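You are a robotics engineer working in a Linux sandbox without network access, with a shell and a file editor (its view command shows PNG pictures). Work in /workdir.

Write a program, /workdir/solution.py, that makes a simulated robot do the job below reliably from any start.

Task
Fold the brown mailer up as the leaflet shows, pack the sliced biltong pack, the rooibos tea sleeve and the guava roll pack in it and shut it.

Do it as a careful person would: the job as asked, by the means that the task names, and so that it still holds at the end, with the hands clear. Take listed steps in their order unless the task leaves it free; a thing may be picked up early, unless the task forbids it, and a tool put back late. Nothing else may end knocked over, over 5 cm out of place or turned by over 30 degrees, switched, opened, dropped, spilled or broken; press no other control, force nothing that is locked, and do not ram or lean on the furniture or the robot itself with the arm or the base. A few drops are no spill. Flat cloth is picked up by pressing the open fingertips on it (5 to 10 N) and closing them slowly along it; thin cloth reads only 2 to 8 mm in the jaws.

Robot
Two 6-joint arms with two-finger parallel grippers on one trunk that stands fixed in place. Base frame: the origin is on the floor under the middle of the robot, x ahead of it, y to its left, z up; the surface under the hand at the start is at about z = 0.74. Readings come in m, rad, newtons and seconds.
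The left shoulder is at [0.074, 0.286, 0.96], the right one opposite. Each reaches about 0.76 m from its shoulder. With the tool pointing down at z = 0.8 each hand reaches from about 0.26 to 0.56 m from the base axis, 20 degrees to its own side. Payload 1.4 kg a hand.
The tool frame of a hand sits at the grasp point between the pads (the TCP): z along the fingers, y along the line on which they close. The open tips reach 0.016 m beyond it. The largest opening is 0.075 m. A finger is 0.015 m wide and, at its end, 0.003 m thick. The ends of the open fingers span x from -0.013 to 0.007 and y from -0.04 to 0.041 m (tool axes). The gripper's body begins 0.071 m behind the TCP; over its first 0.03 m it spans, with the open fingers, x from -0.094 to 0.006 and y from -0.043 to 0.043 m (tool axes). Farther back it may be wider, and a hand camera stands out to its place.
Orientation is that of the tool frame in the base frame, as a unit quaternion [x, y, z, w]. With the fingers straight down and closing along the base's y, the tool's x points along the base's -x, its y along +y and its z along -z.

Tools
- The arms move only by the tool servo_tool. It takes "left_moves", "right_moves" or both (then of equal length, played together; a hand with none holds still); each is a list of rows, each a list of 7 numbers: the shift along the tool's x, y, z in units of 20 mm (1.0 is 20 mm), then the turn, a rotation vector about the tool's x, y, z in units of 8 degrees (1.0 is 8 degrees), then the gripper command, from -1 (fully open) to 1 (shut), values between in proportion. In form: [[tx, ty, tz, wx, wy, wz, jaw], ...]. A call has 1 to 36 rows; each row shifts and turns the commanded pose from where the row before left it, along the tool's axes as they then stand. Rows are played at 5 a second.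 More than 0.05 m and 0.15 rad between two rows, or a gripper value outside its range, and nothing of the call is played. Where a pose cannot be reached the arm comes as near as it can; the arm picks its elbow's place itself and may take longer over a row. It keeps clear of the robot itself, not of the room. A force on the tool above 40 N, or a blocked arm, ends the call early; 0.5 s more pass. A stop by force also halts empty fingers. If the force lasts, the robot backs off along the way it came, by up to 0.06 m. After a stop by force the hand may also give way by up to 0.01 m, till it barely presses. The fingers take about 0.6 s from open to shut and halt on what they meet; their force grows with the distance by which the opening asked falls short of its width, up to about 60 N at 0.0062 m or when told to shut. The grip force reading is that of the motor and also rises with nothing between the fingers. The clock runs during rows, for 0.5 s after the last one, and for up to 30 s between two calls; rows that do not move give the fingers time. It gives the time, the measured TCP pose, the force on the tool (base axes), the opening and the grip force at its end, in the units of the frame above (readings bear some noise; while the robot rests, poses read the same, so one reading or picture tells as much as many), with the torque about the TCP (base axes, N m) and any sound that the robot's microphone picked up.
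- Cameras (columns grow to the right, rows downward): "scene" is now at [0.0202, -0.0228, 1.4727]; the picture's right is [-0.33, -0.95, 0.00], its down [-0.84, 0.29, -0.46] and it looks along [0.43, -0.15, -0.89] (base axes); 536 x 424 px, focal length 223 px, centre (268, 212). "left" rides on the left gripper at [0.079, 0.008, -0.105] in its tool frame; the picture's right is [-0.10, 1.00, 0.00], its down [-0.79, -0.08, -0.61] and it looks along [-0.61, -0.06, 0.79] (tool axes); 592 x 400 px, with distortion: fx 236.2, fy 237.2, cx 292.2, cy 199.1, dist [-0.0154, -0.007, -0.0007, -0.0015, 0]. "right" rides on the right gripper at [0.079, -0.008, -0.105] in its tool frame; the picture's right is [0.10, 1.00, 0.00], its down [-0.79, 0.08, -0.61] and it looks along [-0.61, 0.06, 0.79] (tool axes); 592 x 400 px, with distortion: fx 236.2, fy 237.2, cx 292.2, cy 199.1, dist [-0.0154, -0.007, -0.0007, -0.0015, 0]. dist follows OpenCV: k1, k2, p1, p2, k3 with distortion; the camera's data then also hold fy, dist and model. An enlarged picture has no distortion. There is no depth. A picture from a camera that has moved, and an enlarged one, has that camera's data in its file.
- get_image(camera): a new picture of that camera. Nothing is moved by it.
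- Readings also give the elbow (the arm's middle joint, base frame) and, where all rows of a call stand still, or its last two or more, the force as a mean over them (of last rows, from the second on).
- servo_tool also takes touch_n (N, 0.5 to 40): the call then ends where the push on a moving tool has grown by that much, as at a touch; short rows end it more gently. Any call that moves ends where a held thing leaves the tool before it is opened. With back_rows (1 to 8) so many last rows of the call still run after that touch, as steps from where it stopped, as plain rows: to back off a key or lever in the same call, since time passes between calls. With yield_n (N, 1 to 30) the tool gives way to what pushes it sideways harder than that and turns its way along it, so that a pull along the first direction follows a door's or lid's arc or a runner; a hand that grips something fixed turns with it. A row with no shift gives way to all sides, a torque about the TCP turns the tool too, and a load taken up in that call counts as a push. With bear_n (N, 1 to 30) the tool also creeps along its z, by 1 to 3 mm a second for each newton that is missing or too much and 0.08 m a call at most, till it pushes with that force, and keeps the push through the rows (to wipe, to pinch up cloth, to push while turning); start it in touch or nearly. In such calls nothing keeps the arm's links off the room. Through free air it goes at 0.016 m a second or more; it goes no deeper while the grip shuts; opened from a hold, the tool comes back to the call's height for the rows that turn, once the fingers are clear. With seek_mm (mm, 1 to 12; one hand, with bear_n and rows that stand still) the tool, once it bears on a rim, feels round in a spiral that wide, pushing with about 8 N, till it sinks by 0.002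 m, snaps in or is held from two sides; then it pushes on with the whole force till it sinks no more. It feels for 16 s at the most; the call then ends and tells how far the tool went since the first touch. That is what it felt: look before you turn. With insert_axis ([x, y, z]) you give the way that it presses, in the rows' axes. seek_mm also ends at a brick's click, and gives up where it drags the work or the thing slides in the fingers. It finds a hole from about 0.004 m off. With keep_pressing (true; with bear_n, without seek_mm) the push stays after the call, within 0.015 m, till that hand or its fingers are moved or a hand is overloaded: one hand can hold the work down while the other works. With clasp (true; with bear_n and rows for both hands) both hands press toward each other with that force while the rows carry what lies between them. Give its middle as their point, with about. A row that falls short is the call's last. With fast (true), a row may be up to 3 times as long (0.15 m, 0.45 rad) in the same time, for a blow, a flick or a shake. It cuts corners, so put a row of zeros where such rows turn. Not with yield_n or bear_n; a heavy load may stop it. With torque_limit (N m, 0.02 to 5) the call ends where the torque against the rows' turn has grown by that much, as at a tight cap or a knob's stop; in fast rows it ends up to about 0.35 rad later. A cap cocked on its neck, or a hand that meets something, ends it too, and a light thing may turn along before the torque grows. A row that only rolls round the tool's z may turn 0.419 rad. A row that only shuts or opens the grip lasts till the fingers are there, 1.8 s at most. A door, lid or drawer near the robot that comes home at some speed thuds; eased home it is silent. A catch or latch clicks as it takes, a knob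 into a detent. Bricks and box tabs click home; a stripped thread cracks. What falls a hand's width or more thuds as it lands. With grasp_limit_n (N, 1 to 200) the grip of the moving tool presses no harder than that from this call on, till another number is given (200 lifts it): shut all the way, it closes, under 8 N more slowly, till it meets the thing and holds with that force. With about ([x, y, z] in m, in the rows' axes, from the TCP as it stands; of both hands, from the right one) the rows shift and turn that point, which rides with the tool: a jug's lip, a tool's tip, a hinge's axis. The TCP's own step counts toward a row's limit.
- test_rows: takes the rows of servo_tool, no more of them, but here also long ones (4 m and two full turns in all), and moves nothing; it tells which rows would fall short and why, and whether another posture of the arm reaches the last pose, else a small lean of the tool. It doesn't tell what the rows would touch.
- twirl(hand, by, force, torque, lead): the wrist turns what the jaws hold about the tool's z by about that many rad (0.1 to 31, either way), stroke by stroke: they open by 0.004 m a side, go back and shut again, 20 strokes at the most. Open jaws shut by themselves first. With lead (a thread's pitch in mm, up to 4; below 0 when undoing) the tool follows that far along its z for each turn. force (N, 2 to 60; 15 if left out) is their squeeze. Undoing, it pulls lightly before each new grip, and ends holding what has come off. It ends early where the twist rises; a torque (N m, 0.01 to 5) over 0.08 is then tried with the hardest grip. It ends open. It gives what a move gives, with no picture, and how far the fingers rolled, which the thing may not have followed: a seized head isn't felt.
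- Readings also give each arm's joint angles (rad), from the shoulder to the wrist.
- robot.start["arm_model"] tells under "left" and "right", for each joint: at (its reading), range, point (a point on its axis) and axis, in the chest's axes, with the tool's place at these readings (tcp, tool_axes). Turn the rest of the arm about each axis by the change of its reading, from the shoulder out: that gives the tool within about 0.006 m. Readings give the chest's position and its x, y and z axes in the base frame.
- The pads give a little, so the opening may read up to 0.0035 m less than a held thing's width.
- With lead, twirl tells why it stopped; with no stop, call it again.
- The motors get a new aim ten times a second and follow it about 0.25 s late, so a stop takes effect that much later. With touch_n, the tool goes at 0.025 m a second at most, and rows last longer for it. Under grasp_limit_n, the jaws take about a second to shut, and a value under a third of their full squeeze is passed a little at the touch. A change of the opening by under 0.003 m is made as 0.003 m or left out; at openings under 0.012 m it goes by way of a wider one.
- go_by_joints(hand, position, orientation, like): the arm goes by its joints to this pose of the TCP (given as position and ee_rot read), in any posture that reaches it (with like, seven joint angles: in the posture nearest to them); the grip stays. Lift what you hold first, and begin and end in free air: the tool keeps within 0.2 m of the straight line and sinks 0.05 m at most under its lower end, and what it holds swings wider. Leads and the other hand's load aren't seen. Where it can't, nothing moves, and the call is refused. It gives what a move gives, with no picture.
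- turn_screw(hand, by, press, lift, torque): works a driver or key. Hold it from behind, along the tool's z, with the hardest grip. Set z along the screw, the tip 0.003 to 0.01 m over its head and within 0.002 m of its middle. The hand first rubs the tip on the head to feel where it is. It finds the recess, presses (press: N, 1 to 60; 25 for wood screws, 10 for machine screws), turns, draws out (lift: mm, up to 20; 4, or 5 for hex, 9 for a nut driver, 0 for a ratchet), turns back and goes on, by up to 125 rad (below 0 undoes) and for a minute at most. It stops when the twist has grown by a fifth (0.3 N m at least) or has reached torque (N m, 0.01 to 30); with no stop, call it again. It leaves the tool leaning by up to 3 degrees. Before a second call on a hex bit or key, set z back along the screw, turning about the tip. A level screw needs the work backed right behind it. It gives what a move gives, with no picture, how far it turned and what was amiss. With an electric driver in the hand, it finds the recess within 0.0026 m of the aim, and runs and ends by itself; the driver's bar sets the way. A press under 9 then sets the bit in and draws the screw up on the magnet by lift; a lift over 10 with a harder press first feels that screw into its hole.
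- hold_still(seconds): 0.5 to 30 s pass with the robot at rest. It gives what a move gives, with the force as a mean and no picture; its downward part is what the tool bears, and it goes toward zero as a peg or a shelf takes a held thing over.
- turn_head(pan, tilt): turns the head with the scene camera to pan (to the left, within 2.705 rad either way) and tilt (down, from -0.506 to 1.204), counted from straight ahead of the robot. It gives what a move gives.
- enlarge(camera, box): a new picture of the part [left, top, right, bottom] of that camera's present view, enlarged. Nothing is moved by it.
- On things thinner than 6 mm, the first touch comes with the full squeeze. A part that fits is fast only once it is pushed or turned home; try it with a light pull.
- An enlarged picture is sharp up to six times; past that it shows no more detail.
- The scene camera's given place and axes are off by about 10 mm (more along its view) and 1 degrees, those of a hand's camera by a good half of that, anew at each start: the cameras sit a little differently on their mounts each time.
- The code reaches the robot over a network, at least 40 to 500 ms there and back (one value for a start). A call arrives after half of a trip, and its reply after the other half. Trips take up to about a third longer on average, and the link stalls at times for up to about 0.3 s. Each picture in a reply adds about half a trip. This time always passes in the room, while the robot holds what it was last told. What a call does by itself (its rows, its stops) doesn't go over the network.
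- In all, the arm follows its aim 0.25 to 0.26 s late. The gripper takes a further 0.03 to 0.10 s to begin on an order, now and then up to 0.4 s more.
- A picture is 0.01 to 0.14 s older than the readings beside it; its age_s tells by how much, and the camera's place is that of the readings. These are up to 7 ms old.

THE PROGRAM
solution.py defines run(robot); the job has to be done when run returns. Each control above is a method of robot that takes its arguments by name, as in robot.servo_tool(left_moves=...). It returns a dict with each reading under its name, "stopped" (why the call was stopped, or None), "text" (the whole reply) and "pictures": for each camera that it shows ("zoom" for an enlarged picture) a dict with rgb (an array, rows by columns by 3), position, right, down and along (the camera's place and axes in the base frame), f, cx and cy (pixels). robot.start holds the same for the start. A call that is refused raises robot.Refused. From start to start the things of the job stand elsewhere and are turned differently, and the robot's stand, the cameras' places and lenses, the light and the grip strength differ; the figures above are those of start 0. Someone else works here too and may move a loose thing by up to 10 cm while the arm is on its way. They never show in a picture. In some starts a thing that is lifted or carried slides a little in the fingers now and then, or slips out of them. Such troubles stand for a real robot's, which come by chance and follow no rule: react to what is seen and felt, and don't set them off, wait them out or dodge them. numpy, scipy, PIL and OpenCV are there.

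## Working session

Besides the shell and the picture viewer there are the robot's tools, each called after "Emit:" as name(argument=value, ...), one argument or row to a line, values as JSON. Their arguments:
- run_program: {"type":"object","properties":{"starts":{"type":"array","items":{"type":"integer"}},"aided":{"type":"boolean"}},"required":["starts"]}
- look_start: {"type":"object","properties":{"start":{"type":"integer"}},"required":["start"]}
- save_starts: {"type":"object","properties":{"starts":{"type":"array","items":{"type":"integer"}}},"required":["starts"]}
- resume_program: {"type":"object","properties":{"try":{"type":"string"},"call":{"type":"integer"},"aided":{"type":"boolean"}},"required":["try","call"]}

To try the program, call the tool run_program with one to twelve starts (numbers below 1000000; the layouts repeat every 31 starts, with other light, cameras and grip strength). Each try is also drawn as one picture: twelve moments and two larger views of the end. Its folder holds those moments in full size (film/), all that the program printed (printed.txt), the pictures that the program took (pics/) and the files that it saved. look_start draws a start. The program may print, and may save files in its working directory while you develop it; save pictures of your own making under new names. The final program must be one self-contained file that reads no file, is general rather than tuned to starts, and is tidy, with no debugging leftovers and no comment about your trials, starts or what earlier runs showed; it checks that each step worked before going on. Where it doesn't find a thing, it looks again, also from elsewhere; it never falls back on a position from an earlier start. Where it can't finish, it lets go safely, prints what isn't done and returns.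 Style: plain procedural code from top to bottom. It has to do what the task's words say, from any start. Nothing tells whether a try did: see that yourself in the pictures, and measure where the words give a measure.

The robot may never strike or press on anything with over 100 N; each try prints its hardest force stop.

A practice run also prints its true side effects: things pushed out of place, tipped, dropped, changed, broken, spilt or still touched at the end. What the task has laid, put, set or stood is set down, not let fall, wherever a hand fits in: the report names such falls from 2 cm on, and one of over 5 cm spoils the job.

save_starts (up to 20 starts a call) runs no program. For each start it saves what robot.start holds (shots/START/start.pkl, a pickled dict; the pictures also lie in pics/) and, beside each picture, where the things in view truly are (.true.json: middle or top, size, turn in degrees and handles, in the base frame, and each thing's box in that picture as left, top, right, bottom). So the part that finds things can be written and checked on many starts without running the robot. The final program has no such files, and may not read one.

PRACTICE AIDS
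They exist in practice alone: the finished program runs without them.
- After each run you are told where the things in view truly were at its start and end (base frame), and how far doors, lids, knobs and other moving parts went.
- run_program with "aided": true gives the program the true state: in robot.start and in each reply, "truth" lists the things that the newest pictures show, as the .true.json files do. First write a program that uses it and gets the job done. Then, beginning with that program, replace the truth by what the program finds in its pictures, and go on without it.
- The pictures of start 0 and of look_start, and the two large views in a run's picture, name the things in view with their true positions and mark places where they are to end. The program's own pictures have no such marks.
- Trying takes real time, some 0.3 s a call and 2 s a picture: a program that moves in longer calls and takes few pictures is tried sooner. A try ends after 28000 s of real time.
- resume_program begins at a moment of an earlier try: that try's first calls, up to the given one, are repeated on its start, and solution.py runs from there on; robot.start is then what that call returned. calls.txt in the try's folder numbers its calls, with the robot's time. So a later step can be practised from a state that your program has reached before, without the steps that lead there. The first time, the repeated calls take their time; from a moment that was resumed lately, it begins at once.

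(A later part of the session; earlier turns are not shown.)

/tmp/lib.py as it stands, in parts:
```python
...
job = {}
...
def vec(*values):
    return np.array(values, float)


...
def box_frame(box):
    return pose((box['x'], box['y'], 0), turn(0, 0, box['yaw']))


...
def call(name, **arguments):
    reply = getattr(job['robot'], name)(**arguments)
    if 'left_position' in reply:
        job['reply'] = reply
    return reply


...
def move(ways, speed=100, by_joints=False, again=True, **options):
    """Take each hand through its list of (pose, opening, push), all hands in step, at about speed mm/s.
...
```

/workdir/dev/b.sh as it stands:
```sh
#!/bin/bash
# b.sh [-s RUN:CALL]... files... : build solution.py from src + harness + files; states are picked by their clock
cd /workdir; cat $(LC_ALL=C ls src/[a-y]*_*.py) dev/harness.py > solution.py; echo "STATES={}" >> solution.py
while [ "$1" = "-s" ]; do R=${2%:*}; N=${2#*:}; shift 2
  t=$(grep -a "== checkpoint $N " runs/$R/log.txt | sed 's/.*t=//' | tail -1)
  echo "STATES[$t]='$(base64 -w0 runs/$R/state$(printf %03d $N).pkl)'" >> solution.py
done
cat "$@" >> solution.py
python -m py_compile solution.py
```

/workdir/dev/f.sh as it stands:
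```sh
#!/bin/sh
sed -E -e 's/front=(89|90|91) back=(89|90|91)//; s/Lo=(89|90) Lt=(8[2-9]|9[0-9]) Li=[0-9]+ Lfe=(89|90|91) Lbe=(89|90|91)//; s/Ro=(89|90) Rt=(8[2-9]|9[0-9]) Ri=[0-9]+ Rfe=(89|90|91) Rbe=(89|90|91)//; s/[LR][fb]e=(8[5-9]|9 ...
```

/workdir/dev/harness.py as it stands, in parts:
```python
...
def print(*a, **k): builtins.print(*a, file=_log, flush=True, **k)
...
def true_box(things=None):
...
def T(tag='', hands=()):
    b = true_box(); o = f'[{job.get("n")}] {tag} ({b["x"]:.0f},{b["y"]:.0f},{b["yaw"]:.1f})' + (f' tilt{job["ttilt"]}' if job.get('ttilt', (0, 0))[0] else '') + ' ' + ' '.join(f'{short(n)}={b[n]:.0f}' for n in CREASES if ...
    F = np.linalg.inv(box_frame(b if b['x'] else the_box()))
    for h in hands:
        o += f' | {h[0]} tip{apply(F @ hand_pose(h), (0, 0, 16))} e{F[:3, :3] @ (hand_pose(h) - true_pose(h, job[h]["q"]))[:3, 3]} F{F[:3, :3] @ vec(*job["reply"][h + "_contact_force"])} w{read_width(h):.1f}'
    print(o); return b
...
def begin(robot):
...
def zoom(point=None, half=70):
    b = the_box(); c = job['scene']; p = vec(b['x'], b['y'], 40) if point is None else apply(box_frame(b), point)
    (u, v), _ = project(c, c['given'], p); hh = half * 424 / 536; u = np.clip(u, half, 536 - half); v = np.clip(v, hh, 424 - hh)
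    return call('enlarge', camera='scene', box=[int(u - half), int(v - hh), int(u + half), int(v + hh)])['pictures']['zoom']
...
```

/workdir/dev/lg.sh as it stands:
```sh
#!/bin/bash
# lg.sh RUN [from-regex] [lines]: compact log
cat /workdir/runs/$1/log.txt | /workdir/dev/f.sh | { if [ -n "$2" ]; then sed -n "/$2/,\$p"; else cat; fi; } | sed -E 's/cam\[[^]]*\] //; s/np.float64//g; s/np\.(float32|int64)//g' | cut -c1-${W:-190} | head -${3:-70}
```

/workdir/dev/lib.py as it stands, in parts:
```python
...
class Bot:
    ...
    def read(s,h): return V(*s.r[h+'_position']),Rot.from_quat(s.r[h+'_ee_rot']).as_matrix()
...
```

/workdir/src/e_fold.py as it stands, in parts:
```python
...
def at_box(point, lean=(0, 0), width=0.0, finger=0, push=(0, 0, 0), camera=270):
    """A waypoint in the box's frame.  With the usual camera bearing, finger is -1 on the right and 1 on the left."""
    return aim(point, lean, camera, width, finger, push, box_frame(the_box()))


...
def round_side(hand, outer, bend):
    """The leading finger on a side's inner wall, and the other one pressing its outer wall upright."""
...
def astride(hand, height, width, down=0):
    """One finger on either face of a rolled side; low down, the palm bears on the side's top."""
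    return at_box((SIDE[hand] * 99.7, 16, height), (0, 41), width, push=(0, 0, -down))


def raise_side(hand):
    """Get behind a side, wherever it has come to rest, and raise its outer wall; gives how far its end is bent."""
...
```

```bash
cd /workdir && W=230 dev/lg.sh 088_start0 "checkpoint.*raise_back" 36 | grep -v ' obs\| look'; echo; W=230 dev/lg.sh 088_start2 "checkpoint.*raise_back" 24| grep -v ' obs\| look'; for s in 7 9 11 13 28; do echo $s; W=230 dev/lg.sh 088_start$s "checkpoint.*raise_back" 24| grep 'rolled\|slid\|loose\|click' | sed -E 's/lid=.*(Ro=|Lo=90)/\1/; s/\| l tip.*\| r/| r/' | cut -c1-150; done
```

```text
== checkpoint 167 raise_back_wall t=348
[170] raised (403,3,-90.0) lid=-11 Lt=14 Lfe=102 Ro=72 Rt=53 Ri=18 Rfe=102 | r tip[106.6 4.5 92.8] e[-0.1 0.9 -0. ] F[ 1.3 -1.2 1.1] w73.7
[171] rolled (403,5,-90.2) lid=-11 Lt=14 Lfe=102 Ro=90 Rt=98 Ri=62 | l tip[-94.8 28.6 27.7] e[ 1.6 -2.6 -2.1] F[ 0.2 -1. 13.8] w2.0 | r tip[95.9 6.9 32. ] e[-1.7 0.9 2.7] F[ 4.6 -3.2 6. ] w24.6
[172] squeezed (406,5,-89.2) lid=-11 Lt=14 Lfe=101 Ro=90 Rt=70 Ri=110 | r tip[105.7 7.1 34.1] e[-1.6 4. 6.9] F[-2.5 -0.2 1.3] w8.6
[175] slid (406,5,-89.2) lid=-11 Lt=14 Lfe=101 Ro=90 Rt=71 Ri=110 | r tip[108.6 -1.5 13.8] e[ 1.3 -4.3 1.9] F[ 1.1 -5.4 30.1] w8.6
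[176] loose (406,5,-89.2) lid=-11 Lt=14 Lfe=101 Ro=90 Rt=70 Ri=109 | r tip[106.7 -1. 14. ] e[-0.5 -3.8 2.1] F[ 0.8 -4.9 30.2] w12.5
[179] slid (406,5,-89.2) lid=-11 Lt=14 Lfe=101 Ro=90 Rt=68 Ri=112 | r tip[108.4 -1.2 13.9] e[ 1. -4. 2.] F[-0. -3.1 28.1] w8.6
[180] loose (406,5,-89.2) lid=-11 Lt=14 Lfe=101 Ro=90 Rt=70 Ri=108 | r tip[107. -1.2 13.2] e[-0.2 -4. 1.3] F[ 0.3 -4. 28.8] w12.9
[183] slid (406,5,-89.2) lid=-11 Lt=14 Lfe=101 Ro=90 Rt=71 Ri=109 | r tip[108.3 -0.8 13.4] e[ 1. -3.6 1.5] F[ 1.4 -2.9 28.9] w9.0
[184] loose (406,5,-89.2) lid=-11 Lt=14 Lfe=101 Ro=90 Rt=70 Ri=109 | r tip[107. -1. 13.4] e[-0.2 -3.8 1.5] F[-0.1 -4.2 29. ] w12.9
[185] backed off (406,5,-89.4) lid=-10 Lt=14 Lfe=101 Ro=90 Rt=69 Ri=109 
 ERR [-8.1 -5.5 0.2] Lfe:94/101 Rt:80/69 Ri:90/109
[190] raised (406,5,-89.2) lid=-10 Lt=14 Lfe=101 Ro=90 Rt=69 Ri=109 | r tip[94.7 -3.9 19.9] e[ 2. -9.1 -11.8] F[ 1.6 -1.1 0.6] w56.9
[191] rolled (406,5,-89.2) lid=-10 Lt=14 Lfe=101 Ro=89 Rt=69 Ri=91 | l tip[-95.5 28.4 27.4] e[ 0.3 -1.6 -2.4] F[-1. -1.2 12.9] w2.0 | r tip[96.3 -2. 19.7] e[ 0.8 -7.2 -9.1] F[ 0.2 -0.4 0. ] w39.0
[192] squeezed (408,5,-88.6) lid=-10 Lt=14 Lfe=101 Ro=90 Rt=69 Ri=111 | r tip[105.5 0.7 21.9] e[ 0.3 -3.6 -4.9] F[-1.6 1.6 1.5] w8.6
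[195] slid (408,5,-88.6) lid=-10 Lt=14 Lfe=101 Ro=90 Rt=71 Ri=109 | r tip[107.6 -1.3 13.7] e[ 2.4 -5.7 1.8] F[ 2.2 -5.1 30.7] w8.6
[196] loose (408,5,-88.6) lid=-10 Lt=14 Lfe=101 Ro=90 Rt=70 Ri=109 | r tip[106.3 -1.1 13.4] e[ 1.2 -5.4 1.6] F[ 1.3 -4.2 30.7] w12.5
[199] slid (408,6,-88.4) lid=-10 Lt=14 Lfe=101 Ro=90 Rt=72 Ri=108 | r tip[108.6 0.2 14.2] e[ 2.4 -3.9 2.3] F[ 2.4 -5.1 28.3] w9.0
 ![200] None ['heard: click, click']
[200] loose (408,6,-88.4) lid=-10 Lt=14 Lfe=101 | r tip[107.6 -0.6 11.2] e[ 1.5 -4.7 -0.6] F[ 0.3 -2.5 29.6] w12.9
[202] left off (408,6,-88.4) front=90 back=88 lid=-10 Lt=14 Lfe=102 Lw=-2 | l tip[-95.4 -2.6 73.4] e[-0. 1. -0.4] F[ 1.3 2.6 -1.7] w35.9 | r tip[105. 6.2 19.8] e[-1. 2. 5.7] F[ 1.8 -1.5 11.4] w9.0
 ERR [-7.1 -6. 0.4] lid:-4/-10 Lfe:94/102 Rt:85/91 Ri:95/89
[207] raised (408,6,-88.0) front=91 back=88 lid=-2 Lo=74 Lt=55 Li=13 Lfe=102 Lw=-2 | l tip[-95.3 4.2 93.2] e[ 0.1 -0.4 0.5] F[-2.2 -1. 1.2] w74.5
[208] rolled (409,5,-88.7) front=91 back=88 lid=-2 Lo=90 Lt=99 Li=62 Lw=-2 | l tip[-84.8 4.8 30.2] e[0.6 0.2 1. ] F[-1.4 -2.1 3.7] w26.1 | r tip[105. 6.3 19.5] e[-0.1 2.4 5.4] F[ 1.7 -1.6 11.6] w9.0
[209] squeezed (411,4,-89.0) front=91 back=88 lid=-2 Lo=90 Lt=69 Li=111 | l tip[-95.1 6.3 32.7] e[1. 2.1 5.6] F[ 0.1 -0.8 -0.1] w8.6
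[212] slid (411,4,-89.2) front=91 back=86 lid=-2 Lo=90 Lt=70 Li=110 | l tip[-97.5 -2. 13. ] e[-1.4 -5.6 1.2] F[-0.5 -5.1 28.2] w8.6
[213] loose (411,4,-89.2) front=91 back=86 lid=-2 Lo=90 Lt=70 Li=109 | l tip[-95.9 -2.3 12.5] e[ 0.1 -5.8 0.7] F[ 1.1 -3.7 27.5] w13.7
[216] slid (411,4,-89.4) front=91 back=86 lid=-2 Lo=90 Lt=73 Li=107 | l tip[-97.9 -2.1 12.4] e[-1.7 -5.2 0.5] F[-0.2 -3.7 26.3] w9.0
 ![217] None ['heard: click, click']
[217] loose (411,4,-89.4) front=91 back=88 lid=-2 | l tip[-95.7 -1.3 12.1] e[ 0.3 -4.5 0.2] F[ 0.9 -2.1 25. ] w12.9

== checkpoint 186 raise_back_wall t=366
[189] raised (402,-8,-89.0) lid=-12 Lt=11 Li=4 Lfe=101 Lw=-2 Ro=76 Rt=50 Ri=13 Rfe=96 | r tip[92.9 5. 93.8] e[-1.5 0.3 1. ] F[ 1.6 -1.5 3.8] w74.1
[190] rolled (403,-6,-88.9) lid=-12 Lt=11 Li=4 Lfe=101 Lw=-2 | l tip[-107.9 33.1 30. ] e[-1.9 -0.9 0.1] F[-0.1 -4.2 17.2] w2.0 | r tip[84.4 5.2 28. ] e[-1. -0.3 -1.1] F[-1.7 2.4 0.5] w25.5
[191] squeezed (404,-7,-88.6) lid=-12 Lt=11 Li=4 Lfe=101 Lw=-2 Ro=90 Rt=71 Ri=109 | r tip[92.7 6.5 29.1] e[-1.3 0.3 2. ] F[-1.6 0.5 -0.2] w8.5
 ![194] None ['heard: click, click']
[194] slid (404,-7,-88.6) lid=-12 Lt=11 Li=4 Lfe=101 Lw=-2 Ro=90 Rt=81 Ri=100 | r tip[94.8 0.3 12.9] e[ 0.8 -5.5 1.2] F[ 1.3 -3.2 24.6] w9.2
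[196] left off (404,-6,-88.0) front=90 back=87 lid=-12 Lt=11 Li=4 Lfe=102 Lw=-2 Ro=90 Rt=81 Ri=99 | l tip[-107.5 2.2 71.9] e[-0.9 0.8 -1.9] F[ 1.1 1.8 -0.9] w36.0 | r tip[92.9 6.1 20.1] e[-2. 1. 6.1] F[ 1. -1. 8.2] w9.2
 ERR [-7.1 6. -0.2] lid:-7/-12 Lfe:95/102 Rfe:94/90
[201] raised (404,-6,-88.0) front=90 back=87 Lo=90 Lt=29 Li=12 Lfe=102 Ro=90 Rt=81 Ri=99 | l tip[-107.7 3.5 91.2] e[-0.5 -2. -1.5] F[-1.3 0.1 2.1] w74.2
[202] rolled (405,-9,-88.8) front=90 back=87 Lo=90 Lt=99 Li=63 | l tip[-98. 5.3 31.2] e[1. 0.1 2. ] F[-7. -2.8 5.2] w23.6 | r tip[91.8 6.3 19.7] e[-0.2 0.8 5.7] F[ 1.8 -2.2 8.3] w9.2
[203] squeezed (405,-9,-88.7) front=90 back=87 Lo=90 Lt=80 Li=89 | l tip[-102.8 7.9 32.8] e[5.7 0.4 5.7] F[-1.6 -0.3 1.9] w17.4
[204] backed off (406,-9,-88.9) front=90 back=87 Lo=90 Lt=53 Li=45 
 ERR [-7.1 5.6 0.2] lid:-6/-1 Lo:50/90 Lt:49/53 Li:49/45 Lfe:95/90 Rfe:94/90
[209] raised (406,-9,-89.0) front=90 back=87 Lo=85 Lt=52 Li=45 | l tip[-84.4 -1.7 60.2] e[-3.9 -8. -9.7] F[-1.8 -1.4 1. ] w72.1
[210] rolled (406,-10,-88.9) front=90 back=87 | l tip[-97.6 -0.5 21.4] e[-0.8 -6.8 -7.5] F[-1.5 -0.2 1.2] w26.1 | r tip[91.2 5.8 19.8] e[0.3 1. 5.8] F[ 1.5 -1.8 8.5] w9.2
[211] squeezed (407,-11,-89.2) front=90 back=87 Lo=90 Lt=69 Li=111 | l tip[-106.9 0.8 23. ] e[ 0.6 -6.1 -3.8] F[ 2.7 0.8 -2.7] w8.5
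 ![214] None ['heard: click, click']
[214] slid (407,-11,-89.4) | l tip[-111. -0.9 14.5] e[-3.3 -7.4 2.8] F[-0.8 -4.3 28.8] w9.2
7
[176] rolled (397,-5,-90.3) Ro=90 Rt=98 Ri=63 | r tip[86.3 8.8 29.5] e[-1.9 -1.1 0.4] F[ 2.6 -1.7 3.2] w25.1
 ![180] None ['heard: click, click']
[180] slid (398,-4,-89.5) lid=-12 Lt=12 Li=4 Lfe=95 | r tip[99.5 2. 11.7] e[ 0.4 -7.5 -0.1] F[ 0.3 -2.9 24.7] w9.2
[188] rolled (398,-5,-89.5) front=91 back=86 Lo=90 Lt=98 Li=63 | r tip[96.4 9.1 19.8] e[-1.7 -0.5 5.7] F[ 1.3 -2. 10. ] w9.2
 ![192] None ['heard: click, click']
[192] slid (400,-7,-90.3) | l tip[-105.8 -0.6 12. ] e[-0.2 -7.2 0.3] F[ 1.4 -2.1 25.2] w9.2
9
[171] rolled (396,-5,-89.4) Ro=90 Rt=98 Ri=63 | r tip[86.4 11.8 29.7] e[-0.4 -0. 0.6] F[ 2. -2.2 4.8] w24.9
 ![175] None ['heard: click, click']
[175] slid (398,-4,-88.6) lid=-13 Lt=13 Li=4 Lfe=101 Lw=-2 | r tip[99.2 4.1 12.1] e[ 1.6 -6.2 0.4] F[ 0.7 -4.1 27. ] w9.1
[183] rolled (399,-6,-88.8) front=91 back=87 Lo=90 Lt=97 Li=64 Lw=-2 | r tip[95.7 11.5 20.5] e[0.1 1.5 6.4] F[ 1.3 -2.6 10.9] w9.1
[187] slid (401,-7,-89.4) front=91 back=86 Lo=90 Lt=69 Li=109 | l tip[-105.9 5.9 14.5] e[-0.1 -3.2 2.5] F[-1.4 -3.8 28.2] w10.6
[188] loose (401,-7,-89.4) front=91 back=86 Lo=90 Lt=70 Li=108 | l tip[-104.7 5.8 14.2] e[ 1. -3.3 2.2] F[-0.2 -3.4 26.9] w13.7
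 ![191] None ['heard: click, click']
[191] slid (401,-7,-89.4) Lo=90 Lt=81 Li=99 | l tip[-106.5 5.5 13.6] e[-0.8 -3.6 1.6] F[ 0.2 -2.3 25.5] w9.1
11
[178] rolled (394,-2,-90.3) Ro=90 Rt=99 Ri=62 | r tip[89.6 11.2 31.3] e[-0.9 -0.1 2.1] F[ 3.2 -2.3 5.9] w25.3
 ![182] None ['heard: click, click']
[182] slid (396,-1,-89.6) Ro=90 Rt=80 Ri=100 | r tip[102.1 3.3 12.3] e[ 0.9 -6.7 0.6] F[ 1.5 -4.7 27.6] w9.0
[190] rolled (398,-2,-89.8) front=91 back=86 Ro=90 Rt=81 Ri=100 | r tip[99.5 9.1 20.6] e[-0.6 0.6 6.5] F[ 1.5 -2. 9.8] w9.0
[194] slid (399,-3,-90.2) front=91 back=86 Ro=90 Rt=81 Ri=100 | l tip[-103.2 1.7 12.4] e[-0.5 -7. 0.6] F[-1.2 -4.9 28.6] w9.0
 ![195] None ['heard: click, click']
[195] loose (399,-3,-90.2) Ro=90 Rt=81 Ri=100 | l tip[-102.2 1.3 10. ] e[ 0.4 -7.4 -1.8] F[-0.8 -2.8 27.8] w13.0
13
[170] rolled (397,-3,-89.2) Ro=90 Rt=98 Ri=62 | r tip[89.9 14.2 32.2] e[ 0.4 -0.1 3. ] F[ 3. -1.8 4.7] w24.7
[174] slid (399,-2,-89.2) Ro=90 Rt=68 Ri=112 | r tip[103.6 9.5 14.6] e[ 3.3 -4.6 2.8] F[ 2. -4.3 29.1] w8.6
[175] loose (399,-2,-89.2) Ro=90 Rt=70 Ri=109 | r tip[102. 9.3 14.2] e[ 1.8 -4.8 2.4] F[ 1.4 -3.2 29.2] w12.8
[178] slid (400,-2,-89.2) Ro=90 Rt=71 Ri=109 | r tip[104.3 8.3 14.1] e[ 4. -4.8 2.3] F[ 1.6 -4.6 27.6] w8.8
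 ![179] None ['heard: click, click']
[179] loose (400,-2,-89.2) lid=-12 Lt=7 Li=10 Lfe=94 Lw=-2 | r tip[102.8 8.5 12.4] e[ 2.6 -4.6 0.5] F[ 0.3 -1.8 27.3] w13.0
[187] rolled (401,-3,-89.8) front=91 back=88 | r tip[98.6 14.3 19.4] e[-0.3 0.9 5.3] F[ 1.5 -1. 10.2] w9.0
 ![189] None ['heard: click, click']
[191] slid (403,-4,-90.0) | l tip[-103.7 7.4 15.9] e[-1. -4. 4.] F[-2.2 -5.5 30.7] w9.4
28
[167] rolled (403,-10,-89.4) Ro=90 Rt=98 Ri=63 | r tip[83.2 5.2 28.1] e[-0. -2.1 -1.1] F[ 3.7 -2.1 5.8] w25.4
[171] slid (405,-9,-88.6) Ro=90 Rt=75 Ri=105 | r tip[97.2 -1.9 12. ] e[ 3.1 -7.6 0.2] F[-0.2 -5.3 28.9] w8.8
 ![172] None ['heard: click, click']
[172] loose (405,-9,-88.6) lid=-12 Lt=12 Li=2 Lfe=101 | r tip[96.2 -2.5 9.5] e[ 2.2 -8. -2.2] F[-1.1 -4.3 28.7] w12.9
[180] rolled (407,-12,-89.2) front=91 back=88 Lo=90 Lt=99 Li=62 Lfe=94 | r tip[93.4 4. 18.6] e[ 2.5 -0.8 4.6] F[ 1.1 -2.1 10.6] w8.8
 ![182] None ['heard: click, click']
[184] slid (408,-13,-89.8) Lo=90 Lt=81 Li=99 | l tip[-110.8 0.9 11.8] e[-0.2 -4.8 0. ] F[-1.6 -4. 26.9] w9.0
```

```bash
cd /workdir && ls runs/088_start12/ runs/088_start12/pics | head -30; grep -n "^18[5-9]\|^ *18[5-9]\|^ *190" runs/088_start12/calls.txt | cut -c1-200
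```

```text
runs/088_start12/:
calls.txt
film
film.png
log.txt
obs004.jpg
obs004.pkl
obs006.jpg
obs006.pkl
obs007.jpg
obs007.pkl
obs009.jpg
obs009.pkl
obs010.jpg
obs010.pkl
obs012.jpg
obs012.pkl
obs013.jpg
obs013.pkl
obs015.jpg
obs015.pkl
obs016.jpg
obs016.pkl
obs018.jpg
obs018.pkl
obs019.jpg
obs019.pkl
obs021.jpg
obs021.pkl
obs022.jpg
185:185 411.4 s servo_tool
186:186 413.7 s servo_tool
187:187 415.2 s servo_tool
188:188 417.8 s servo_tool
189:189 420.5 s servo_tool
190:190 422.0 s servo_tool
```

```bash
cd /workdir && cat > /tmp/u.py <<'E'
STRICT = 0
def P(tag):
    b = true_box(); T(tag, ['right']); print('      ', [round(b['right ' + k], 1) for k in ('outer', 'top', 'inner')], job['clicks'], 'grip', job['reply']['right_gripper_force'], 'M', box_frame(b)[:3,:3].T @ vec(*job['reply']['right_moment']) * 10)
def run(robot):
    begin(robot)
    hand = 'right'; job['clicks'] = 0
    start = raise_side(hand)
    move({hand: [round_side(hand, 90, bend) for bend in (70, 90, 110, 130, 145, 158)]}, 60); P('rolled')
    move({hand: [astride(hand, 27, 0)] * 7}, 60, grasp_limit_n=50); P('squeezed')
    def A(y, h, w, down=0): return at_box((99.7, y, h), (0, 41), w, push=(0, 0, -down))
    for y in (16, 34):
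        move({hand: [A(y, 23, 14)] * 4}, 60); P('open')
        move({hand: [A(y, 21, 0)] * 7}, 60, grasp_limit_n=14); P('closed')
        move({hand: [A(y, 12, 0, 8), A(y, 12, 0, 20), A(y, 12, 0, 20)]}, 30); P('slid')
        call('get_image', camera='right'); zoom((100, 0, 40), 45)
        if job['clicks']: break
        move({hand: [A(y, 12, 13, 20)] * 4}, 30); P('loose')
        if job['clicks']: break
        move({hand: [A(y, 12, 0, 20)] * 9}, 30, grasp_limit_n=6); P('soft')
        if job['clicks']: break
E
dev/b.sh -s 088_start12:181 -s 088_start0:167 /tmp/u.py
```

```text
(no output)
```

Emit:
resume_program(
  try="088_start12",
  call=181,
  aided=true,
)

```text
start 12: the program ran to its end; ended at 437 s after 19 calls; force stops 0; side effects: home parcel left back ear is still touched; home parcel right side is still touched; home parcel right inner is still touched; home parcel left dust is still touched; home parcel right roll is still touched; picture: runs/089_start12/film.png
truly, at the start (base frame, m): brown mailer middle [0.461, -0.057, 0.741], turned 61.0 degrees; sliced biltong pack middle [0.308, 0.228, 0.748], turned 31.0 degrees; brown mailer inside top [0.458, -0.055, 0.743], turned 61.0 degrees; rooibos tea sleeve middle [0.495, -0.388, 0.749], turned 152.0 degrees; guava roll pack middle [0.286, -0.487, 0.748], turned 118.0 degrees; brown mailer lid middle [0.292, 0.037, 0.741], turned to -0.0 degrees (shut 90.0, open 0.0); brown mailer left lid wing middle [0.233, -0.067, 0.741], turned to 0.0 degrees (shut 90.0, open 0.0); brown mailer tuck flap middle [0.211, 0.083, 0.741], turned to -0.0 degrees (shut 90.0, open 0.0); brown mailer back wall middle [0.376, -0.01, 0.741], turned to -0.0 degrees (shut 90.0, open 0.0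); brown mailer left back ear middle [0.315, -0.122, 0.741], turned to 0.0 degrees (shut 90.0, open 0.0); brown mailer right lid wing middle [0.35, 0.142, 0.741], turned to 0.0 degrees (shut 90.0, open 0.0); brown mailer left inner wall middle [0.355, -0.249, 0.741], turned to 0.0 degrees (shut 90.0, open 0.0); brown mailer left wall top middle [0.374, -0.214, 0.741], turned to 0.0 degrees (shut 90.0, open 0.0); brown mailer right back ear middle [0.439, 0.101, 0.741], turned to 0.0 degrees (shut 90.0, open 0.0); brown mailer left outer wall middle [0.393, -0.18, 0.741], turned to 0.0 degrees (shut 90.0, open 0.0); brown mailer left front ear middle [0.484, -0.216, 0.741], turned to -0.0 degrees (shut 90.0, open 0.0)
truly, at the end (base frame, m): brown mailer middle [0.414, 0.0, 0.741], turned -85.0 degrees; sliced biltong pack middle [0.353, 0.433, 0.748], turned 31.0 degrees; brown mailer inside top [0.418, 0.0, 0.743], turned -85.0 degrees; rooibos tea sleeve middle [0.495, -0.388, 0.749], turned 152.0 degrees; guava roll pack middle [0.286, -0.487, 0.748], turned 118.0 degrees; brown mailer left back ear middle [0.438, 0.104, 0.776], turned to 85.2 degrees (shut 90.0, open 0.0); brown mailer right outer wall middle [0.422, -0.104, 0.778], turned to 89.8 degrees (shut 90.0, open 0.0); brown mailer right inner wall middle [0.421, -0.095, 0.781], turned to 106.7 degrees (shut 90.0, open 0.0); brown mailer right back ear middle [0.455, -0.098, 0.776], turned to 89.6 degrees (shut 90.0, open 0.0); brown mailer right wall top middle [0.422, -0.1, 0.816], turned to 69.8 degrees (shut 90.0, open 0.0); brown mailer right front ear middle [0.388, -0.103, 0.777], turned to 89.6 degrees (shut 90.0, open 0.0); brown mailer left front ear middle [0.372, 0.094, 0.777], turned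 to 94.3 degrees (shut 90.0, open 0.0); brown mailer left outer wall middle [0.402, 0.139, 0.742], turned to 0.2 degrees (shut 90.0, open 0.0); brown mailer left wall top middle [0.399, 0.179, 0.742], turned to 11.0 degrees (shut 90.0, open 0.0); brown mailer left lid wing middle [0.474, 0.124, 0.874], turned to -4.1 degrees (shut 90.0, open 0.0); brown mailer back wall middle [0.474, 0.004, 0.778], turned to 91.1 degrees (shut 90.0, open 0.0)
truly, parts that move: brown mailer lid turns from 90 (shut) to 0 (open) degrees: -0 at the start, -10.2 to 0.1 on the way, -10.1 at the end; brown mailer left lid wing turns from 90 (shut) to 0 (open) degrees: 0 at the start, -4.1 to 0.3 on the way, -4.1 at the end; brown mailer tuck flap turns from 90 (shut) to 0 (open) degrees: -0 at the start, -0 to 0.3 on the way, 0.3 at the end; brown mailer back wall turns from 90 (shut) to 0 (open) degrees: -0 at the start, -0 to 91.3 on the way, 91.1 at the end; brown mailer left back ear turns from 90 (shut) to 0 (open) degrees: 0 at the start, 0 to 172 on the way, 85.2 at the end; brown mailer right lid wing turns from 90 (shut) to 0 (open) degrees: 0 at the start, 0 to 0.5 on the way, 0.4 at the end; brown mailer left inner wall turns from 90 (shut) to 0 (open) degrees: 0 at the start, 0 to 17.7 on the way, 2.8 at the end; brown mailer left wall top turns from 90 (shut) to 0 (open) degrees: 0 at the start, 0 to 34.6 on the way, 11 at the end
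```

Emit:
resume_program(
  try="088_start0",
  call=167,
  aided=true,
)

```text
start 0: the program ran to its end; ended at 372 s after 11 calls; force stops 0; side effects: home parcel left back ear is still touched; home parcel right side is still touched; home parcel lid is still touched; home parcel left dust is still touched; home parcel right roll is still touched; picture: runs/090_start0/film.png
truly, at the start (base frame, m): brown mailer middle [0.308, -0.052, 0.741], turned -102.0 degrees; sliced biltong pack middle [0.455, 0.271, 0.748], turned 92.0 degrees; brown mailer inside top [0.312, -0.053, 0.743], turned -102.0 degrees; rooibos tea sleeve middle [0.233, -0.474, 0.749], turned -103.0 degrees; guava roll pack middle [0.523, -0.303, 0.748], turned 61.0 degrees; brown mailer left front ear middle [0.24, 0.093, 0.741], turned to -0.0 degrees (shut 90.0, open 0.0); brown mailer left outer wall middle [0.338, 0.085, 0.741], turned to 0.0 degrees (shut 90.0, open 0.0); brown mailer left wall top middle [0.346, 0.124, 0.741], turned to 0.0 degrees (shut 90.0, open 0.0); brown mailer front wall middle [0.212, -0.032, 0.741], turned to 0.0 degrees (shut 90.0, open 0.0); brown mailer left inner wall middle [0.354, 0.162, 0.741], turned to 0.0 degrees (shut 90.0, open 0.0); brown mailer left back ear middle [0.429, 0.052, 0.741], turned to 0.0 degrees (shut 90.0, open 0.0); brown mailer right inner wall middle [0.261, -0.266, 0.741], turned to 0.0 degrees (shut 90.0, open 0.0); brown mailer right wall top middle [0.27, -0.228, 0.741], turned to 0.0 degrees (shut 90.0, open 0.0); brown mailer back wall middle [0.404, -0.073, 0.741], turned to -0.0 degrees (shut 90.0, open 0.0); brown mailer right outer wall middle [0.278, -0.189, 0.741], turned to -0.0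 degrees (shut 90.0, open 0.0); brown mailer right back ear middle [0.375, -0.197, 0.741], turned to 0.0 degrees (shut 90.0, open 0.0)
truly, at the end (base frame, m): brown mailer middle [0.405, 0.005, 0.741], turned -89.0 degrees; sliced biltong pack middle [0.465, 0.438, 0.748], turned 93.0 degrees; brown mailer inside top [0.409, 0.005, 0.743], turned -89.0 degrees; rooibos tea sleeve middle [0.233, -0.474, 0.749], turned -103.0 degrees; guava roll pack middle [0.532, -0.389, 0.748], turned 60.0 degrees; brown mailer right inner wall middle [0.407, -0.091, 0.778], turned to 85.5 degrees (shut 90.0, open 0.0); brown mailer left back ear middle [0.437, 0.106, 0.776], turned to 89.2 degrees (shut 90.0, open 0.0); brown mailer right outer wall middle [0.407, -0.099, 0.778], turned to 89.8 degrees (shut 90.0, open 0.0); brown mailer right back ear middle [0.44, -0.095, 0.776], turned to 89.6 degrees (shut 90.0, open 0.0); brown mailer right front ear middle [0.373, -0.096, 0.776], turned to 89.6 degrees (shut 90.0, open 0.0); brown mailer right wall top middle [0.407, -0.095, 0.814], turned to 94.0 degrees (shut 90.0, open 0.0); brown mailer left front ear middle [0.37, 0.099, 0.776], turned to 101.4 degrees (shut 90.0, open 0.0); brown mailer left outer wall middle [0.404, 0.145, 0.742], turned to 0.1 degrees (shut 90.0, open 0.0); brown mailer left wall top middle [0.403, 0.185, 0.742], turned to 13.8 degrees (shut 90.0, open 0.0); brown mailer left lid wing middle [0.475, 0.125, 0.874], turned to -0.9 degrees (shut 90.0, open 0.0); brown mailer back wall middle [0.466, 0.006, 0.778], turned to 90.6 degrees (shut 90.0, open 0.0)
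truly, parts that move: brown mailer left front ear turns from 90 (shut) to 0 (open) degrees: -0 at the start, -77.3 to 172 on the way, 101.4 at the end; brown mailer left outer wall turns from 90 (shut) to 0 (open) degrees: 0 at the start, 0 to 0.5 on the way, 0.1 at the end; brown mailer left wall top turns from 90 (shut) to 0 (open) degrees: 0 at the start, 0 to 39.5 on the way, 13.8 at the end; brown mailer front wall turns from 90 (shut) to 0 (open) degrees: 0 at the start, 0 to 161 on the way, 90.3 at the end; brown mailer left inner wall turns from 90 (shut) to 0 (open) degrees: 0 at the start, 0 to 15.4 on the way, 0.8 at the end; brown mailer left back ear turns from 90 (shut) to 0 (open) degrees: 0 at the start, 0 to 172 on the way, 89.2 at the end; brown mailer right inner wall turns from 90 (shut) to 0 (open) degrees: 0 at the start, 0 to 110.7 on the way, 85.5 at the end; brown mailer right wall top turns from 90 (shut) to 0 (open) degrees: 0 at the start, 0 to 98.5 on the way, 94 at the end
```

```bash
cd /workdir && for r in $(ls -d runs/* | tail -2); do W=230 dev/lg.sh $(basename $r) "" 60 | sed -E 's/\(.*\| r/| r/'; ls $r/pics; done
```

```text
[184] raised | r tip[102.8 3.4 92.8] e[-1.4 -1.2 0.1] F[ 1.6 -2.7 1.4] w73.8
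[185] rolled | r tip[94.2 5.5 28.3] e[ 0.9 0.5 -1. ] F[2.1 0.3 1.3] w23.4
 [89.3, 66.5, 98.3] 0 grip 1.4 M [ 0.2 0.7 -0.2]
[186] squeezed | r tip[102.6 6.3 27.1] e[-0.3 -0.6 0.1] F[-0.9 1.7 0.2] w8.4
 [90.2, 64.8, 115.1] 0 grip 42.3 M [-0.3 0.6 0.3]
[187] open | r tip[100.8 7.5 25.6] e[-2. 1. 2.5] F[-0.4 -1.1 2.2] w14.0
 [89.9, 61.4, 113.3] 0 grip 0.7 M [ 0.3 -0. 0. ]
[188] closed | r tip[102.5 8.1 25. ] e[-0.3 1.1 3.9] F[ 0.7 -1.2 3.7] w8.8
 [90.3, 62.2, 117.6] 0 grip 14.9 M [-1. 0.2 -0.3]
[189] slid | r tip[107.4 3.5 16.6] e[ 4.3 -3.3 4.6] F[ 2.3 -4.3 30.6] w8.8
 [90.2, 65.6, 114.3] 0 grip 15.4 M [-9.7 0.2 -0.9]
[192] loose | r tip[105.2 4.5 16.7] e[ 2.3 -2.4 4.7] F[ 3.6 -5.4 31.4] w13.3
 [89.7, 70.1, 106.1] 0 grip 1.9 M [-11.8 1.7 -0.8]
[193] soft | r tip[105.3 4. 16.5] e[ 2.3 -2.9 4.6] F[ 2.1 -4.5 31.9] w12.3
 [89.8, 69.6, 107.1] 0 grip 5.0 M [-12.5 2. -0.7]
[194] open | r tip[101.3 14.2 28.8] e[-0.3 0.4 5.8] F[ 0.6 -2.1 0. ] w13.6
 [90.3, 61.5, 114.0] 0 grip 1.0 M [ 0.2 0.2 -0.2]
[195] closed | r tip[102.9 14.2 27.8] e[1.1 0.8 6.7] F[ 1.5 -3.5 5.2] w9.1
 [90.3, 62.3, 117.5] 0 grip 20.0 M [0.3 0.6 2.1]
[196] slid | r tip[107.1 8.2 16.4] e[ 5.2 -4. 4.4] F[ 2.5 -2.9 28. ] w9.1
 [90.3, 63.8, 116.0] 0 grip 19.7 M [-6.2 0.9 1.7]
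[199] loose | r tip[106. 8.5 15.7] e[ 4.2 -3.6 3.7] F[ 2.6 -3.4 28.7] w13.3
 [89.8, 69.7, 106.7] 0 grip 2.3 M [-10. 0.1 -0.4]
[200] soft | r tip[106. 8.3 15.6] e[ 4.2 -3.8 3.6] F[ 1.4 -2.7 28. ] w12.9
 [89.8, 69.8, 106.7] 0 grip 3.0 M [-11.5 -0.3 -1. ]
218_right.json
218_right.png
228_right.json
228_right.png
229_zoom.json
229_zoom.png
236_right.json
236_right.png
237_zoom.json
237_zoom.png
[170] raised | r tip[105.8 4.8 92.8] e[-0.9 1.2 -0. ] F[ 1.1 -3.2 1.7] w73.7
[171] rolled | r tip[95.8 6.6 30.9] e[-1.8 1. 1.7] F[ 3.4 -2.3 4.2] w25.0
 [90.2, 98.5, 62.4] 0 grip 6.2 M [ 0.4 1.2 -0.5]
[172] squeezed | r tip[105.7 8.5 33. ] e[-1.6 3.8 5.8] F[-1.8 -0.6 1.9] w8.6
 [90.0, 69.3, 110.7] 0 grip 44.6 M [-0.2 -1.7 0. ]
[173] open | r tip[106. 7.6 25.3] e[-1.3 3. 2.1] F[ 0.5 -1.3 1.6] w14.4
 [89.8, 69.4, 107.7] 0 grip 0.4 M [-0.1 0.1 -0.4]
[174] closed | r tip[106.1 8.1 24.9] e[-1.2 3.4 3.7] F[-0.1 -1.8 3.9] w8.6
 [90.0, 69.4, 110.6] 0 grip 37.7 M [-0.3 -0.4 0.8]
[175] slid | r tip[108.2 1.8 16.3] e[ 0.9 -2.1 4.3] F[ 2.7 -6.9 29.9] w8.6
 [90.0, 70.7, 109.4] 0 grip 37.5 M [0. 0. 0.1]
 ![178] None ['heard: click, click']
[178] loose | r tip[107.3 -0.4 11.7] e[ 0. -4.2 -0.1] F[ 1.8 -3.8 28.3] w12.9
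 [89.8, 94.0, 85.5] 2 grip 0.5 M [-11.1 -0.8 -1. ]
202_right.json
202_right.png
212_right.json
212_right.png
213_zoom.json
213_zoom.png
```

```bash
cd /workdir && python - <<'E'
s=open('/tmp/u.py').read()
s=s[:s.index("    for y in (16, 34):")]+'''    for w in (8.7, 9.4, 8.0):
        move({hand: [A(18, 24, 14)] * 3}, 60, grasp_limit_n=200); P('open')
        move({hand: [A(18, 22, w)] * 5}, 60); P('closed')
        move({hand: [A(18, 12, w, 8)]}, 30); P('slid 8')
        move({hand: [A(18, 12, w, 14)]}, 30); P('slid 14')
        move({hand: [A(18, 12, w, 20)] * 2}, 30); P('slid 20')
        if job['clicks']: break
'''
open('/tmp/u.py','w').write(s)
E
dev/b.sh -s 088_start12:181 -s 088_start0:167 /tmp/u.py
```

```text
(no output)
```

Emit:
resume_program(
  try="088_start12",
  call=181,
  aided=true,
)

```text
start 12: the program ran to its end; ended at 435 s after 19 calls; force stops 0; side effects: home parcel left back ear is still touched; home parcel right side is still touched; home parcel right inner is still touched; home parcel left dust is still touched; home parcel right roll is still touched; picture: runs/091_start12/film.png
truly, at the start (base frame, m): brown mailer middle [0.461, -0.057, 0.741], turned 61.0 degrees; sliced biltong pack middle [0.308, 0.228, 0.748], turned 31.0 degrees; brown mailer inside top [0.458, -0.055, 0.743], turned 61.0 degrees; rooibos tea sleeve middle [0.495, -0.388, 0.749], turned 152.0 degrees; guava roll pack middle [0.286, -0.487, 0.748], turned 118.0 degrees; brown mailer lid middle [0.292, 0.037, 0.741], turned to -0.0 degrees (shut 90.0, open 0.0); brown mailer left lid wing middle [0.233, -0.067, 0.741], turned to 0.0 degrees (shut 90.0, open 0.0); brown mailer tuck flap middle [0.211, 0.083, 0.741], turned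 to -0.0 degrees (shut 90.0, open 0.0); brown mailer back wall middle [0.376, -0.01, 0.741], turned to -0.0 degrees (shut 90.0, open 0.0); brown mailer left back ear middle [0.315, -0.122, 0.741], turned to 0.0 degrees (shut 90.0, open 0.0); brown mailer right lid wing middle [0.35, 0.142, 0.741], turned to 0.0 degrees (shut 90.0, open 0.0); brown mailer left inner wall middle [0.355, -0.249, 0.741], turned to 0.0 degrees (shut 90.0, open 0.0); brown mailer left wall top middle [0.374, -0.214, 0.741], turned to 0.0 degrees (shut 90.0, open 0.0); brown mailer right back ear middle [0.439, 0.101, 0.741], turned to 0.0 degrees (shut 90.0, open 0.0); brown mailer left outer wall middle [0.393, -0.18, 0.741], turned to 0.0 degrees (shut 90.0, open 0.0); brown mailer left front ear middle [0.484, -0.216, 0.741], turned to -0.0 degrees (shut 90.0, open 0.0)
truly, at the end (base frame, m): brown mailer middle [0.409, 0.004, 0.742], turned -88.0 degrees; sliced biltong pack middle [0.353, 0.433, 0.748], turned 31.0 degrees; brown mailer inside top [0.413, 0.004, 0.743], turned -88.0 degrees; rooibos tea sleeve middle [0.495, -0.388, 0.749], turned 152.0 degrees; brown mailer right outer wall middle [0.412, -0.1, 0.778], turned to 89.7 degrees (shut 90.0, open 0.0); brown mailer left back ear middle [0.439, 0.106, 0.776], turned to 88.1 degrees (shut 90.0, open 0.0); brown mailer right front ear middle [0.378, -0.097, 0.777], turned to 89.6 degrees (shut 90.0, open 0.0); brown mailer right wall top middle [0.412, -0.096, 0.815], turned to 82.5 degrees (shut 90.0, open 0.0); brown mailer left front ear middle [0.372, 0.101, 0.777], turned to 94.2 degrees (shut 90.0, open 0.0); brown mailer left outer wall middle [0.405, 0.144, 0.742], turned to 0.1 degrees (shut 90.0, open 0.0);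 brown mailer left wall top middle [0.403, 0.184, 0.743], turned to 11.0 degrees (shut 90.0, open 0.0); brown mailer left lid wing middle [0.475, 0.125, 0.874], turned to -1.8 degrees (shut 90.0, open 0.0); brown mailer back wall middle [0.47, 0.006, 0.778], turned to 90.9 degrees (shut 90.0, open 0.0); brown mailer right lid wing middle [0.481, -0.114, 0.874], turned to 0.4 degrees (shut 90.0, open 0.0); brown mailer front wall middle [0.348, 0.002, 0.778], turned to 90.1 degrees (shut 90.0, open 0.0); brown mailer left inner wall middle [0.402, 0.222, 0.752], turned to 2.8 degrees (shut 90.0, open 0.0)
truly, parts that move: brown mailer lid turns from 90 (shut) to 0 (open) degrees: -0 at the start, -10.1 to -0 on the way, -10.1 at the end; brown mailer left lid wing turns from 90 (shut) to 0 (open) degrees: 0 at the start, -2 to 0 on the way, -1.8 at the end; brown mailer tuck flap turns from 90 (shut) to 0 (open) degrees: -0 at the start, -0 to -0 on the way, -0 at the end; brown mailer back wall turns from 90 (shut) to 0 (open) degrees: -0 at the start, -0 to 91.2 on the way, 90.9 at the end; brown mailer left back ear turns from 90 (shut) to 0 (open) degrees: 0 at the start, 0 to 88.6 on the way, 88.1 at the end; brown mailer right lid wing turns from 90 (shut) to 0 (open) degrees: 0 at the start, 0 to 0.4 on the way, 0.4 at the end; brown mailer left inner wall turns from 90 (shut) to 0 (open) degrees: 0 at the start, 0 to 2.8 on the way, 2.8 at the end; brown mailer left wall top turns from 90 (shut) to 0 (open) degrees: 0 at the start, 0 to 11 on the way, 11 at the end
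```

Emit:
resume_program(
  try="088_start0",
  call=167,
  aided=true,
)

```text
start 0: the program ran to its end; ended at 374 s after 13 calls; force stops 0; side effects: home parcel left back ear is still touched; home parcel right side is still touched; home parcel right inner is still touched; home parcel lid is still touched; home parcel left dust is still touched; home parcel right roll is still touched; picture: runs/092_start0/film.png
truly, at the start (base frame, m): brown mailer middle [0.308, -0.052, 0.741], turned -102.0 degrees; sliced biltong pack middle [0.455, 0.271, 0.748], turned 92.0 degrees; brown mailer inside top [0.312, -0.053, 0.743], turned -102.0 degrees; rooibos tea sleeve middle [0.233, -0.474, 0.749], turned -103.0 degrees; guava roll pack middle [0.523, -0.303, 0.748], turned 61.0 degrees; brown mailer left front ear middle [0.24, 0.093, 0.741], turned to -0.0 degrees (shut 90.0, open 0.0); brown mailer left outer wall middle [0.338, 0.085, 0.741], turned to 0.0 degrees (shut 90.0, open 0.0); brown mailer left wall top middle [0.346, 0.124, 0.741], turned to 0.0 degrees (shut 90.0, open 0.0); brown mailer front wall middle [0.212, -0.032, 0.741], turned to 0.0 degrees (shut 90.0, open 0.0); brown mailer left inner wall middle [0.354, 0.162, 0.741], turned to 0.0 degrees (shut 90.0, open 0.0); brown mailer left back ear middle [0.429, 0.052, 0.741], turned to 0.0 degrees (shut 90.0, open 0.0); brown mailer right inner wall middle [0.261, -0.266, 0.741], turned to 0.0 degrees (shut 90.0, open 0.0); brown mailer right wall top middle [0.27, -0.228, 0.741], turned to 0.0 degrees (shut 90.0, open 0.0); brown mailer back wall middle [0.404, -0.073, 0.741], turned to -0.0 degrees (shut 90.0, open 0.0); brown mailer right outer wall middle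 [0.278, -0.189, 0.741], turned to -0.0 degrees (shut 90.0, open 0.0); brown mailer right back ear middle [0.375, -0.197, 0.741], turned to 0.0 degrees (shut 90.0, open 0.0)
truly, at the end (base frame, m): brown mailer middle [0.406, 0.005, 0.741], turned -89.0 degrees; sliced biltong pack middle [0.465, 0.438, 0.748], turned 93.0 degrees; brown mailer inside top [0.41, 0.005, 0.743], turned -89.0 degrees; guava roll pack middle [0.532, -0.389, 0.748], turned 60.0 degrees; brown mailer right outer wall middle [0.408, -0.099, 0.778], turned to 89.7 degrees (shut 90.0, open 0.0); brown mailer left back ear middle [0.438, 0.106, 0.776], turned to 89.0 degrees (shut 90.0, open 0.0); brown mailer right back ear middle [0.441, -0.095, 0.776], turned to 89.6 degrees (shut 90.0, open 0.0); brown mailer right front ear middle [0.374, -0.096, 0.776], turned to 89.6 degrees (shut 90.0, open 0.0); brown mailer right wall top middle [0.408, -0.095, 0.815], turned to 86.6 degrees (shut 90.0, open 0.0); brown mailer left front ear middle [0.371, 0.099, 0.776], turned to 101.4 degrees (shut 90.0, open 0.0); brown mailer left outer wall middle [0.404, 0.145, 0.742], turned to 0.1 degrees (shut 90.0, open 0.0); brown mailer left wall top middle [0.403, 0.185, 0.742], turned to 13.8 degrees (shut 90.0, open 0.0); brown mailer left lid wing middle [0.475, 0.125, 0.874], turned to -1.0 degrees (shut 90.0, open 0.0); brown mailer back wall middle [0.467, 0.006, 0.778], turned to 90.7 degrees (shut 90.0, open 0.0); brown mailer front wall middle [0.345, 0.004, 0.778], turned to 90.6 degrees (shut 90.0, open 0.0); brown mailer right lid wing middle [0.479, -0.113, 0.874], turned to 0.0 degrees (shut 90.0, open 0.0)
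truly, parts that move: brown mailer left front ear turns from 90 (shut) to 0 (open) degrees: -0 at the start, -0 to 101.5 on the way, 101.4 at the end; brown mailer left outer wall turns from 90 (shut) to 0 (open) degrees: 0 at the start, 0 to 0.1 on the way, 0.1 at the end; brown mailer left wall top turns from 90 (shut) to 0 (open) degrees: 0 at the start, 0 to 13.8 on the way, 13.8 at the end; brown mailer front wall turns from 90 (shut) to 0 (open) degrees: 0 at the start, 0 to 90.6 on the way, 90.6 at the end; brown mailer left inner wall turns from 90 (shut) to 0 (open) degrees: 0 at the start, 0 to 0.8 on the way, 0.8 at the end; brown mailer left back ear turns from 90 (shut) to 0 (open) degrees: 0 at the start, 0 to 89.8 on the way, 89 at the end; brown mailer right inner wall turns from 90 (shut) to 0 (open) degrees: 0 at the start, 0 to 110.3 on the way, 93.8 at the end; brown mailer right wall top turns from 90 (shut) to 0 (open) degrees: 0 at the start, 0 to 98.5 on the way, 86.6 at the end
```

```bash
cd /workdir && for r in $(ls -d runs/* | tail -2); do W=230 dev/lg.sh $(basename $r) "" 60 | sed -E 's/\(.*\| r/| r/'; done
```

```text
[184] raised | r tip[102.6 1.9 92.2] e[-1.6 -1.7 -0.5] F[ 2.6 -2.1 1.7] w73.8
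[185] rolled | r tip[94.3 4.4 28.2] e[ 1.1 -0.2 -1. ] F[ 3. -2.4 2.7] w23.4
 [89.2, 65.9, 98.8] 0 grip 1.8 M [0.5 0.7 0.1]
[186] squeezed | r tip[103. 6.1 27.3] e[-0.8 -1.4 0.3] F[-0.9 0.7 0.3] w8.4
 [90.2, 63.7, 116.1] 0 grip 42.2 M [ 0.4 0.7 -0.2]
[187] open | r tip[101.1 7.8 25.6] e[-2.6 -1.1 1.6] F[ 0.4 -2.3 0.5] w13.6
 [90.0, 60.3, 114.6] 0 grip 0.9 M [ 0.2 -0.3 0.1]
[188] closed | r tip[103.2 8. 25.5] e[-0.7 -1. 3.5] F[ 0. -2.7 4.2] w8.8
 [90.3, 61.2, 118.5] 0 grip 8.7 M [-0.4 0.1 0. ]
 ![189] stopped in row 5 (right hand): the held thing left the tool
 outright stopped stopped (right hand): the held thing left the tool
[192] slid 8 | r tip[103.8 7. 22.1] e[-0.9 0.4 10. ] F[ 1.2 -3.1 19.2] w9.1
 [90.1, 67.2, 112.7] 0 grip 5.3 M [-8.2 0.4 -0.1]
[194] slid 14 | r tip[104.9 6.8 21.5] e[0.2 0.2 9.4] F[ 0.7 -5.1 25.4] w9.1
 [90.0, 68.7, 111.3] 0 grip 5.9 M [-7.9 0.3 -0.6]
[195] slid 20 | r tip[108.2 2.3 15.9] e[ 3.3 -4. 4. ] F[ 1.5 -3.6 29.6] w9.1
 [90.0, 69.5, 110.5] 0 grip 5.8 M [-11.1 -0.2 -2. ]
[196] open | r tip[102.3 8.2 26. ] e[-2.4 1.6 1.8] F[ 0.6 -1. -1.3] w14.3
 [89.8, 73.9, 105.3] 0 grip 0.0 M [ 0.3 0.5 -0.5]
[197] closed | r tip[103.2 8.3 26. ] e[-1.6 1.8 3.9] F[ 0.6 -1.7 2.3] w9.5
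 [89.9, 73.4, 106.7] 0 grip 3.8 M [ 0.2 -0.1 0.4]
[198] slid 8 | r tip[104.2 7.7 20.9] e[-0.6 1.3 8.9] F[ 1.1 -3.6 17.6] w9.5
 [89.8, 76.9, 103.3] 0 grip 4.6 M [-5.3 -1.1 -2.2]
 ![199] None ['heard: click, click']
[199] slid 14 | r tip[104.8 7.3 20.3] e[-0. 0.9 8.2] F[ 0.1 -2.8 24.2] w9.5
 [89.7, 80.6, 99.7] 2 grip 4.6 M [-12.2 -1.3 -3. ]
[200] slid 20 | r tip[108.3 3.3 14.6] e[ 3.3 -3. 2.7] F[ 1.1 -3. 28.7] w9.5
 [89.7, 82.4, 97.9] 2 grip 4.2 M [-9.1 -1.4 -2.6]
[170] raised | r tip[106.4 4. 92.5] e[-0.3 0.4 -0.3] F[ 1.9 -1.8 2.2] w73.7
[171] rolled | r tip[95.9 5.8 31.6] e[-1.8 0.2 2.3] F[ 2.4 -3.2 6.7] w25.0
 [90.3, 98.5, 62.4] 0 grip 4.8 M [ 0.1 0.9 -0.1]
[172] squeezed | r tip[105.9 7.4 33.7] e[-1.4 4.3 6.5] F[-2.3 -0.2 2.4] w8.6
 [90.0, 69.7, 110.3] 0 grip 44.3 M [-0.5 -1.1 -0.1]
[173] open | r tip[106.7 5.9 23.9] e[-0.7 0.9 -0.1] F[ 1.3 -2. 0.6] w13.7
 [89.9, 69.2, 109.7] 0 grip 0.0 M [ 0.1 -0.2 -0.3]
 ![174] stopped in row 4 (right hand): the held thing left the tool
[177] closed | r tip[105. 6.7 22.9] e[-2.3 1.7 0.9] F[-1.3 2. 0. ] w9.4
 [89.9, 74.9, 105.3] 0 grip 6.1 M [-0.5 -0.4 0.2]
 ![178] None ['heard: click, click']
[178] slid 8 | r tip[104.4 5.1 19.8] e[-2.8 0.1 7.8] F[ 1.4 -1.6 16.2] w9.4
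 [89.8, 80.4, 99.9] 2 grip 7.0 M [-8.9 -0.9 0.4]
[179] slid 14 | r tip[104.6 4.2 18.4] e[-2.6 -0.7 6.4] F[ 1.1 -1.9 20.9] w9.4
 [89.7, 83.3, 97.0] 2 grip 6.5 M [-9.8 -0.8 -0.4]
[180] slid 20 | r tip[107.7 -1. 11.8] e[ 0.4 -5.7 -0. ] F[ 0.9 -0.7 27.2] w9.4
 [89.7, 86.5, 93.8] 2 grip 6.3 M [-10.7 -2. -2.6]
```

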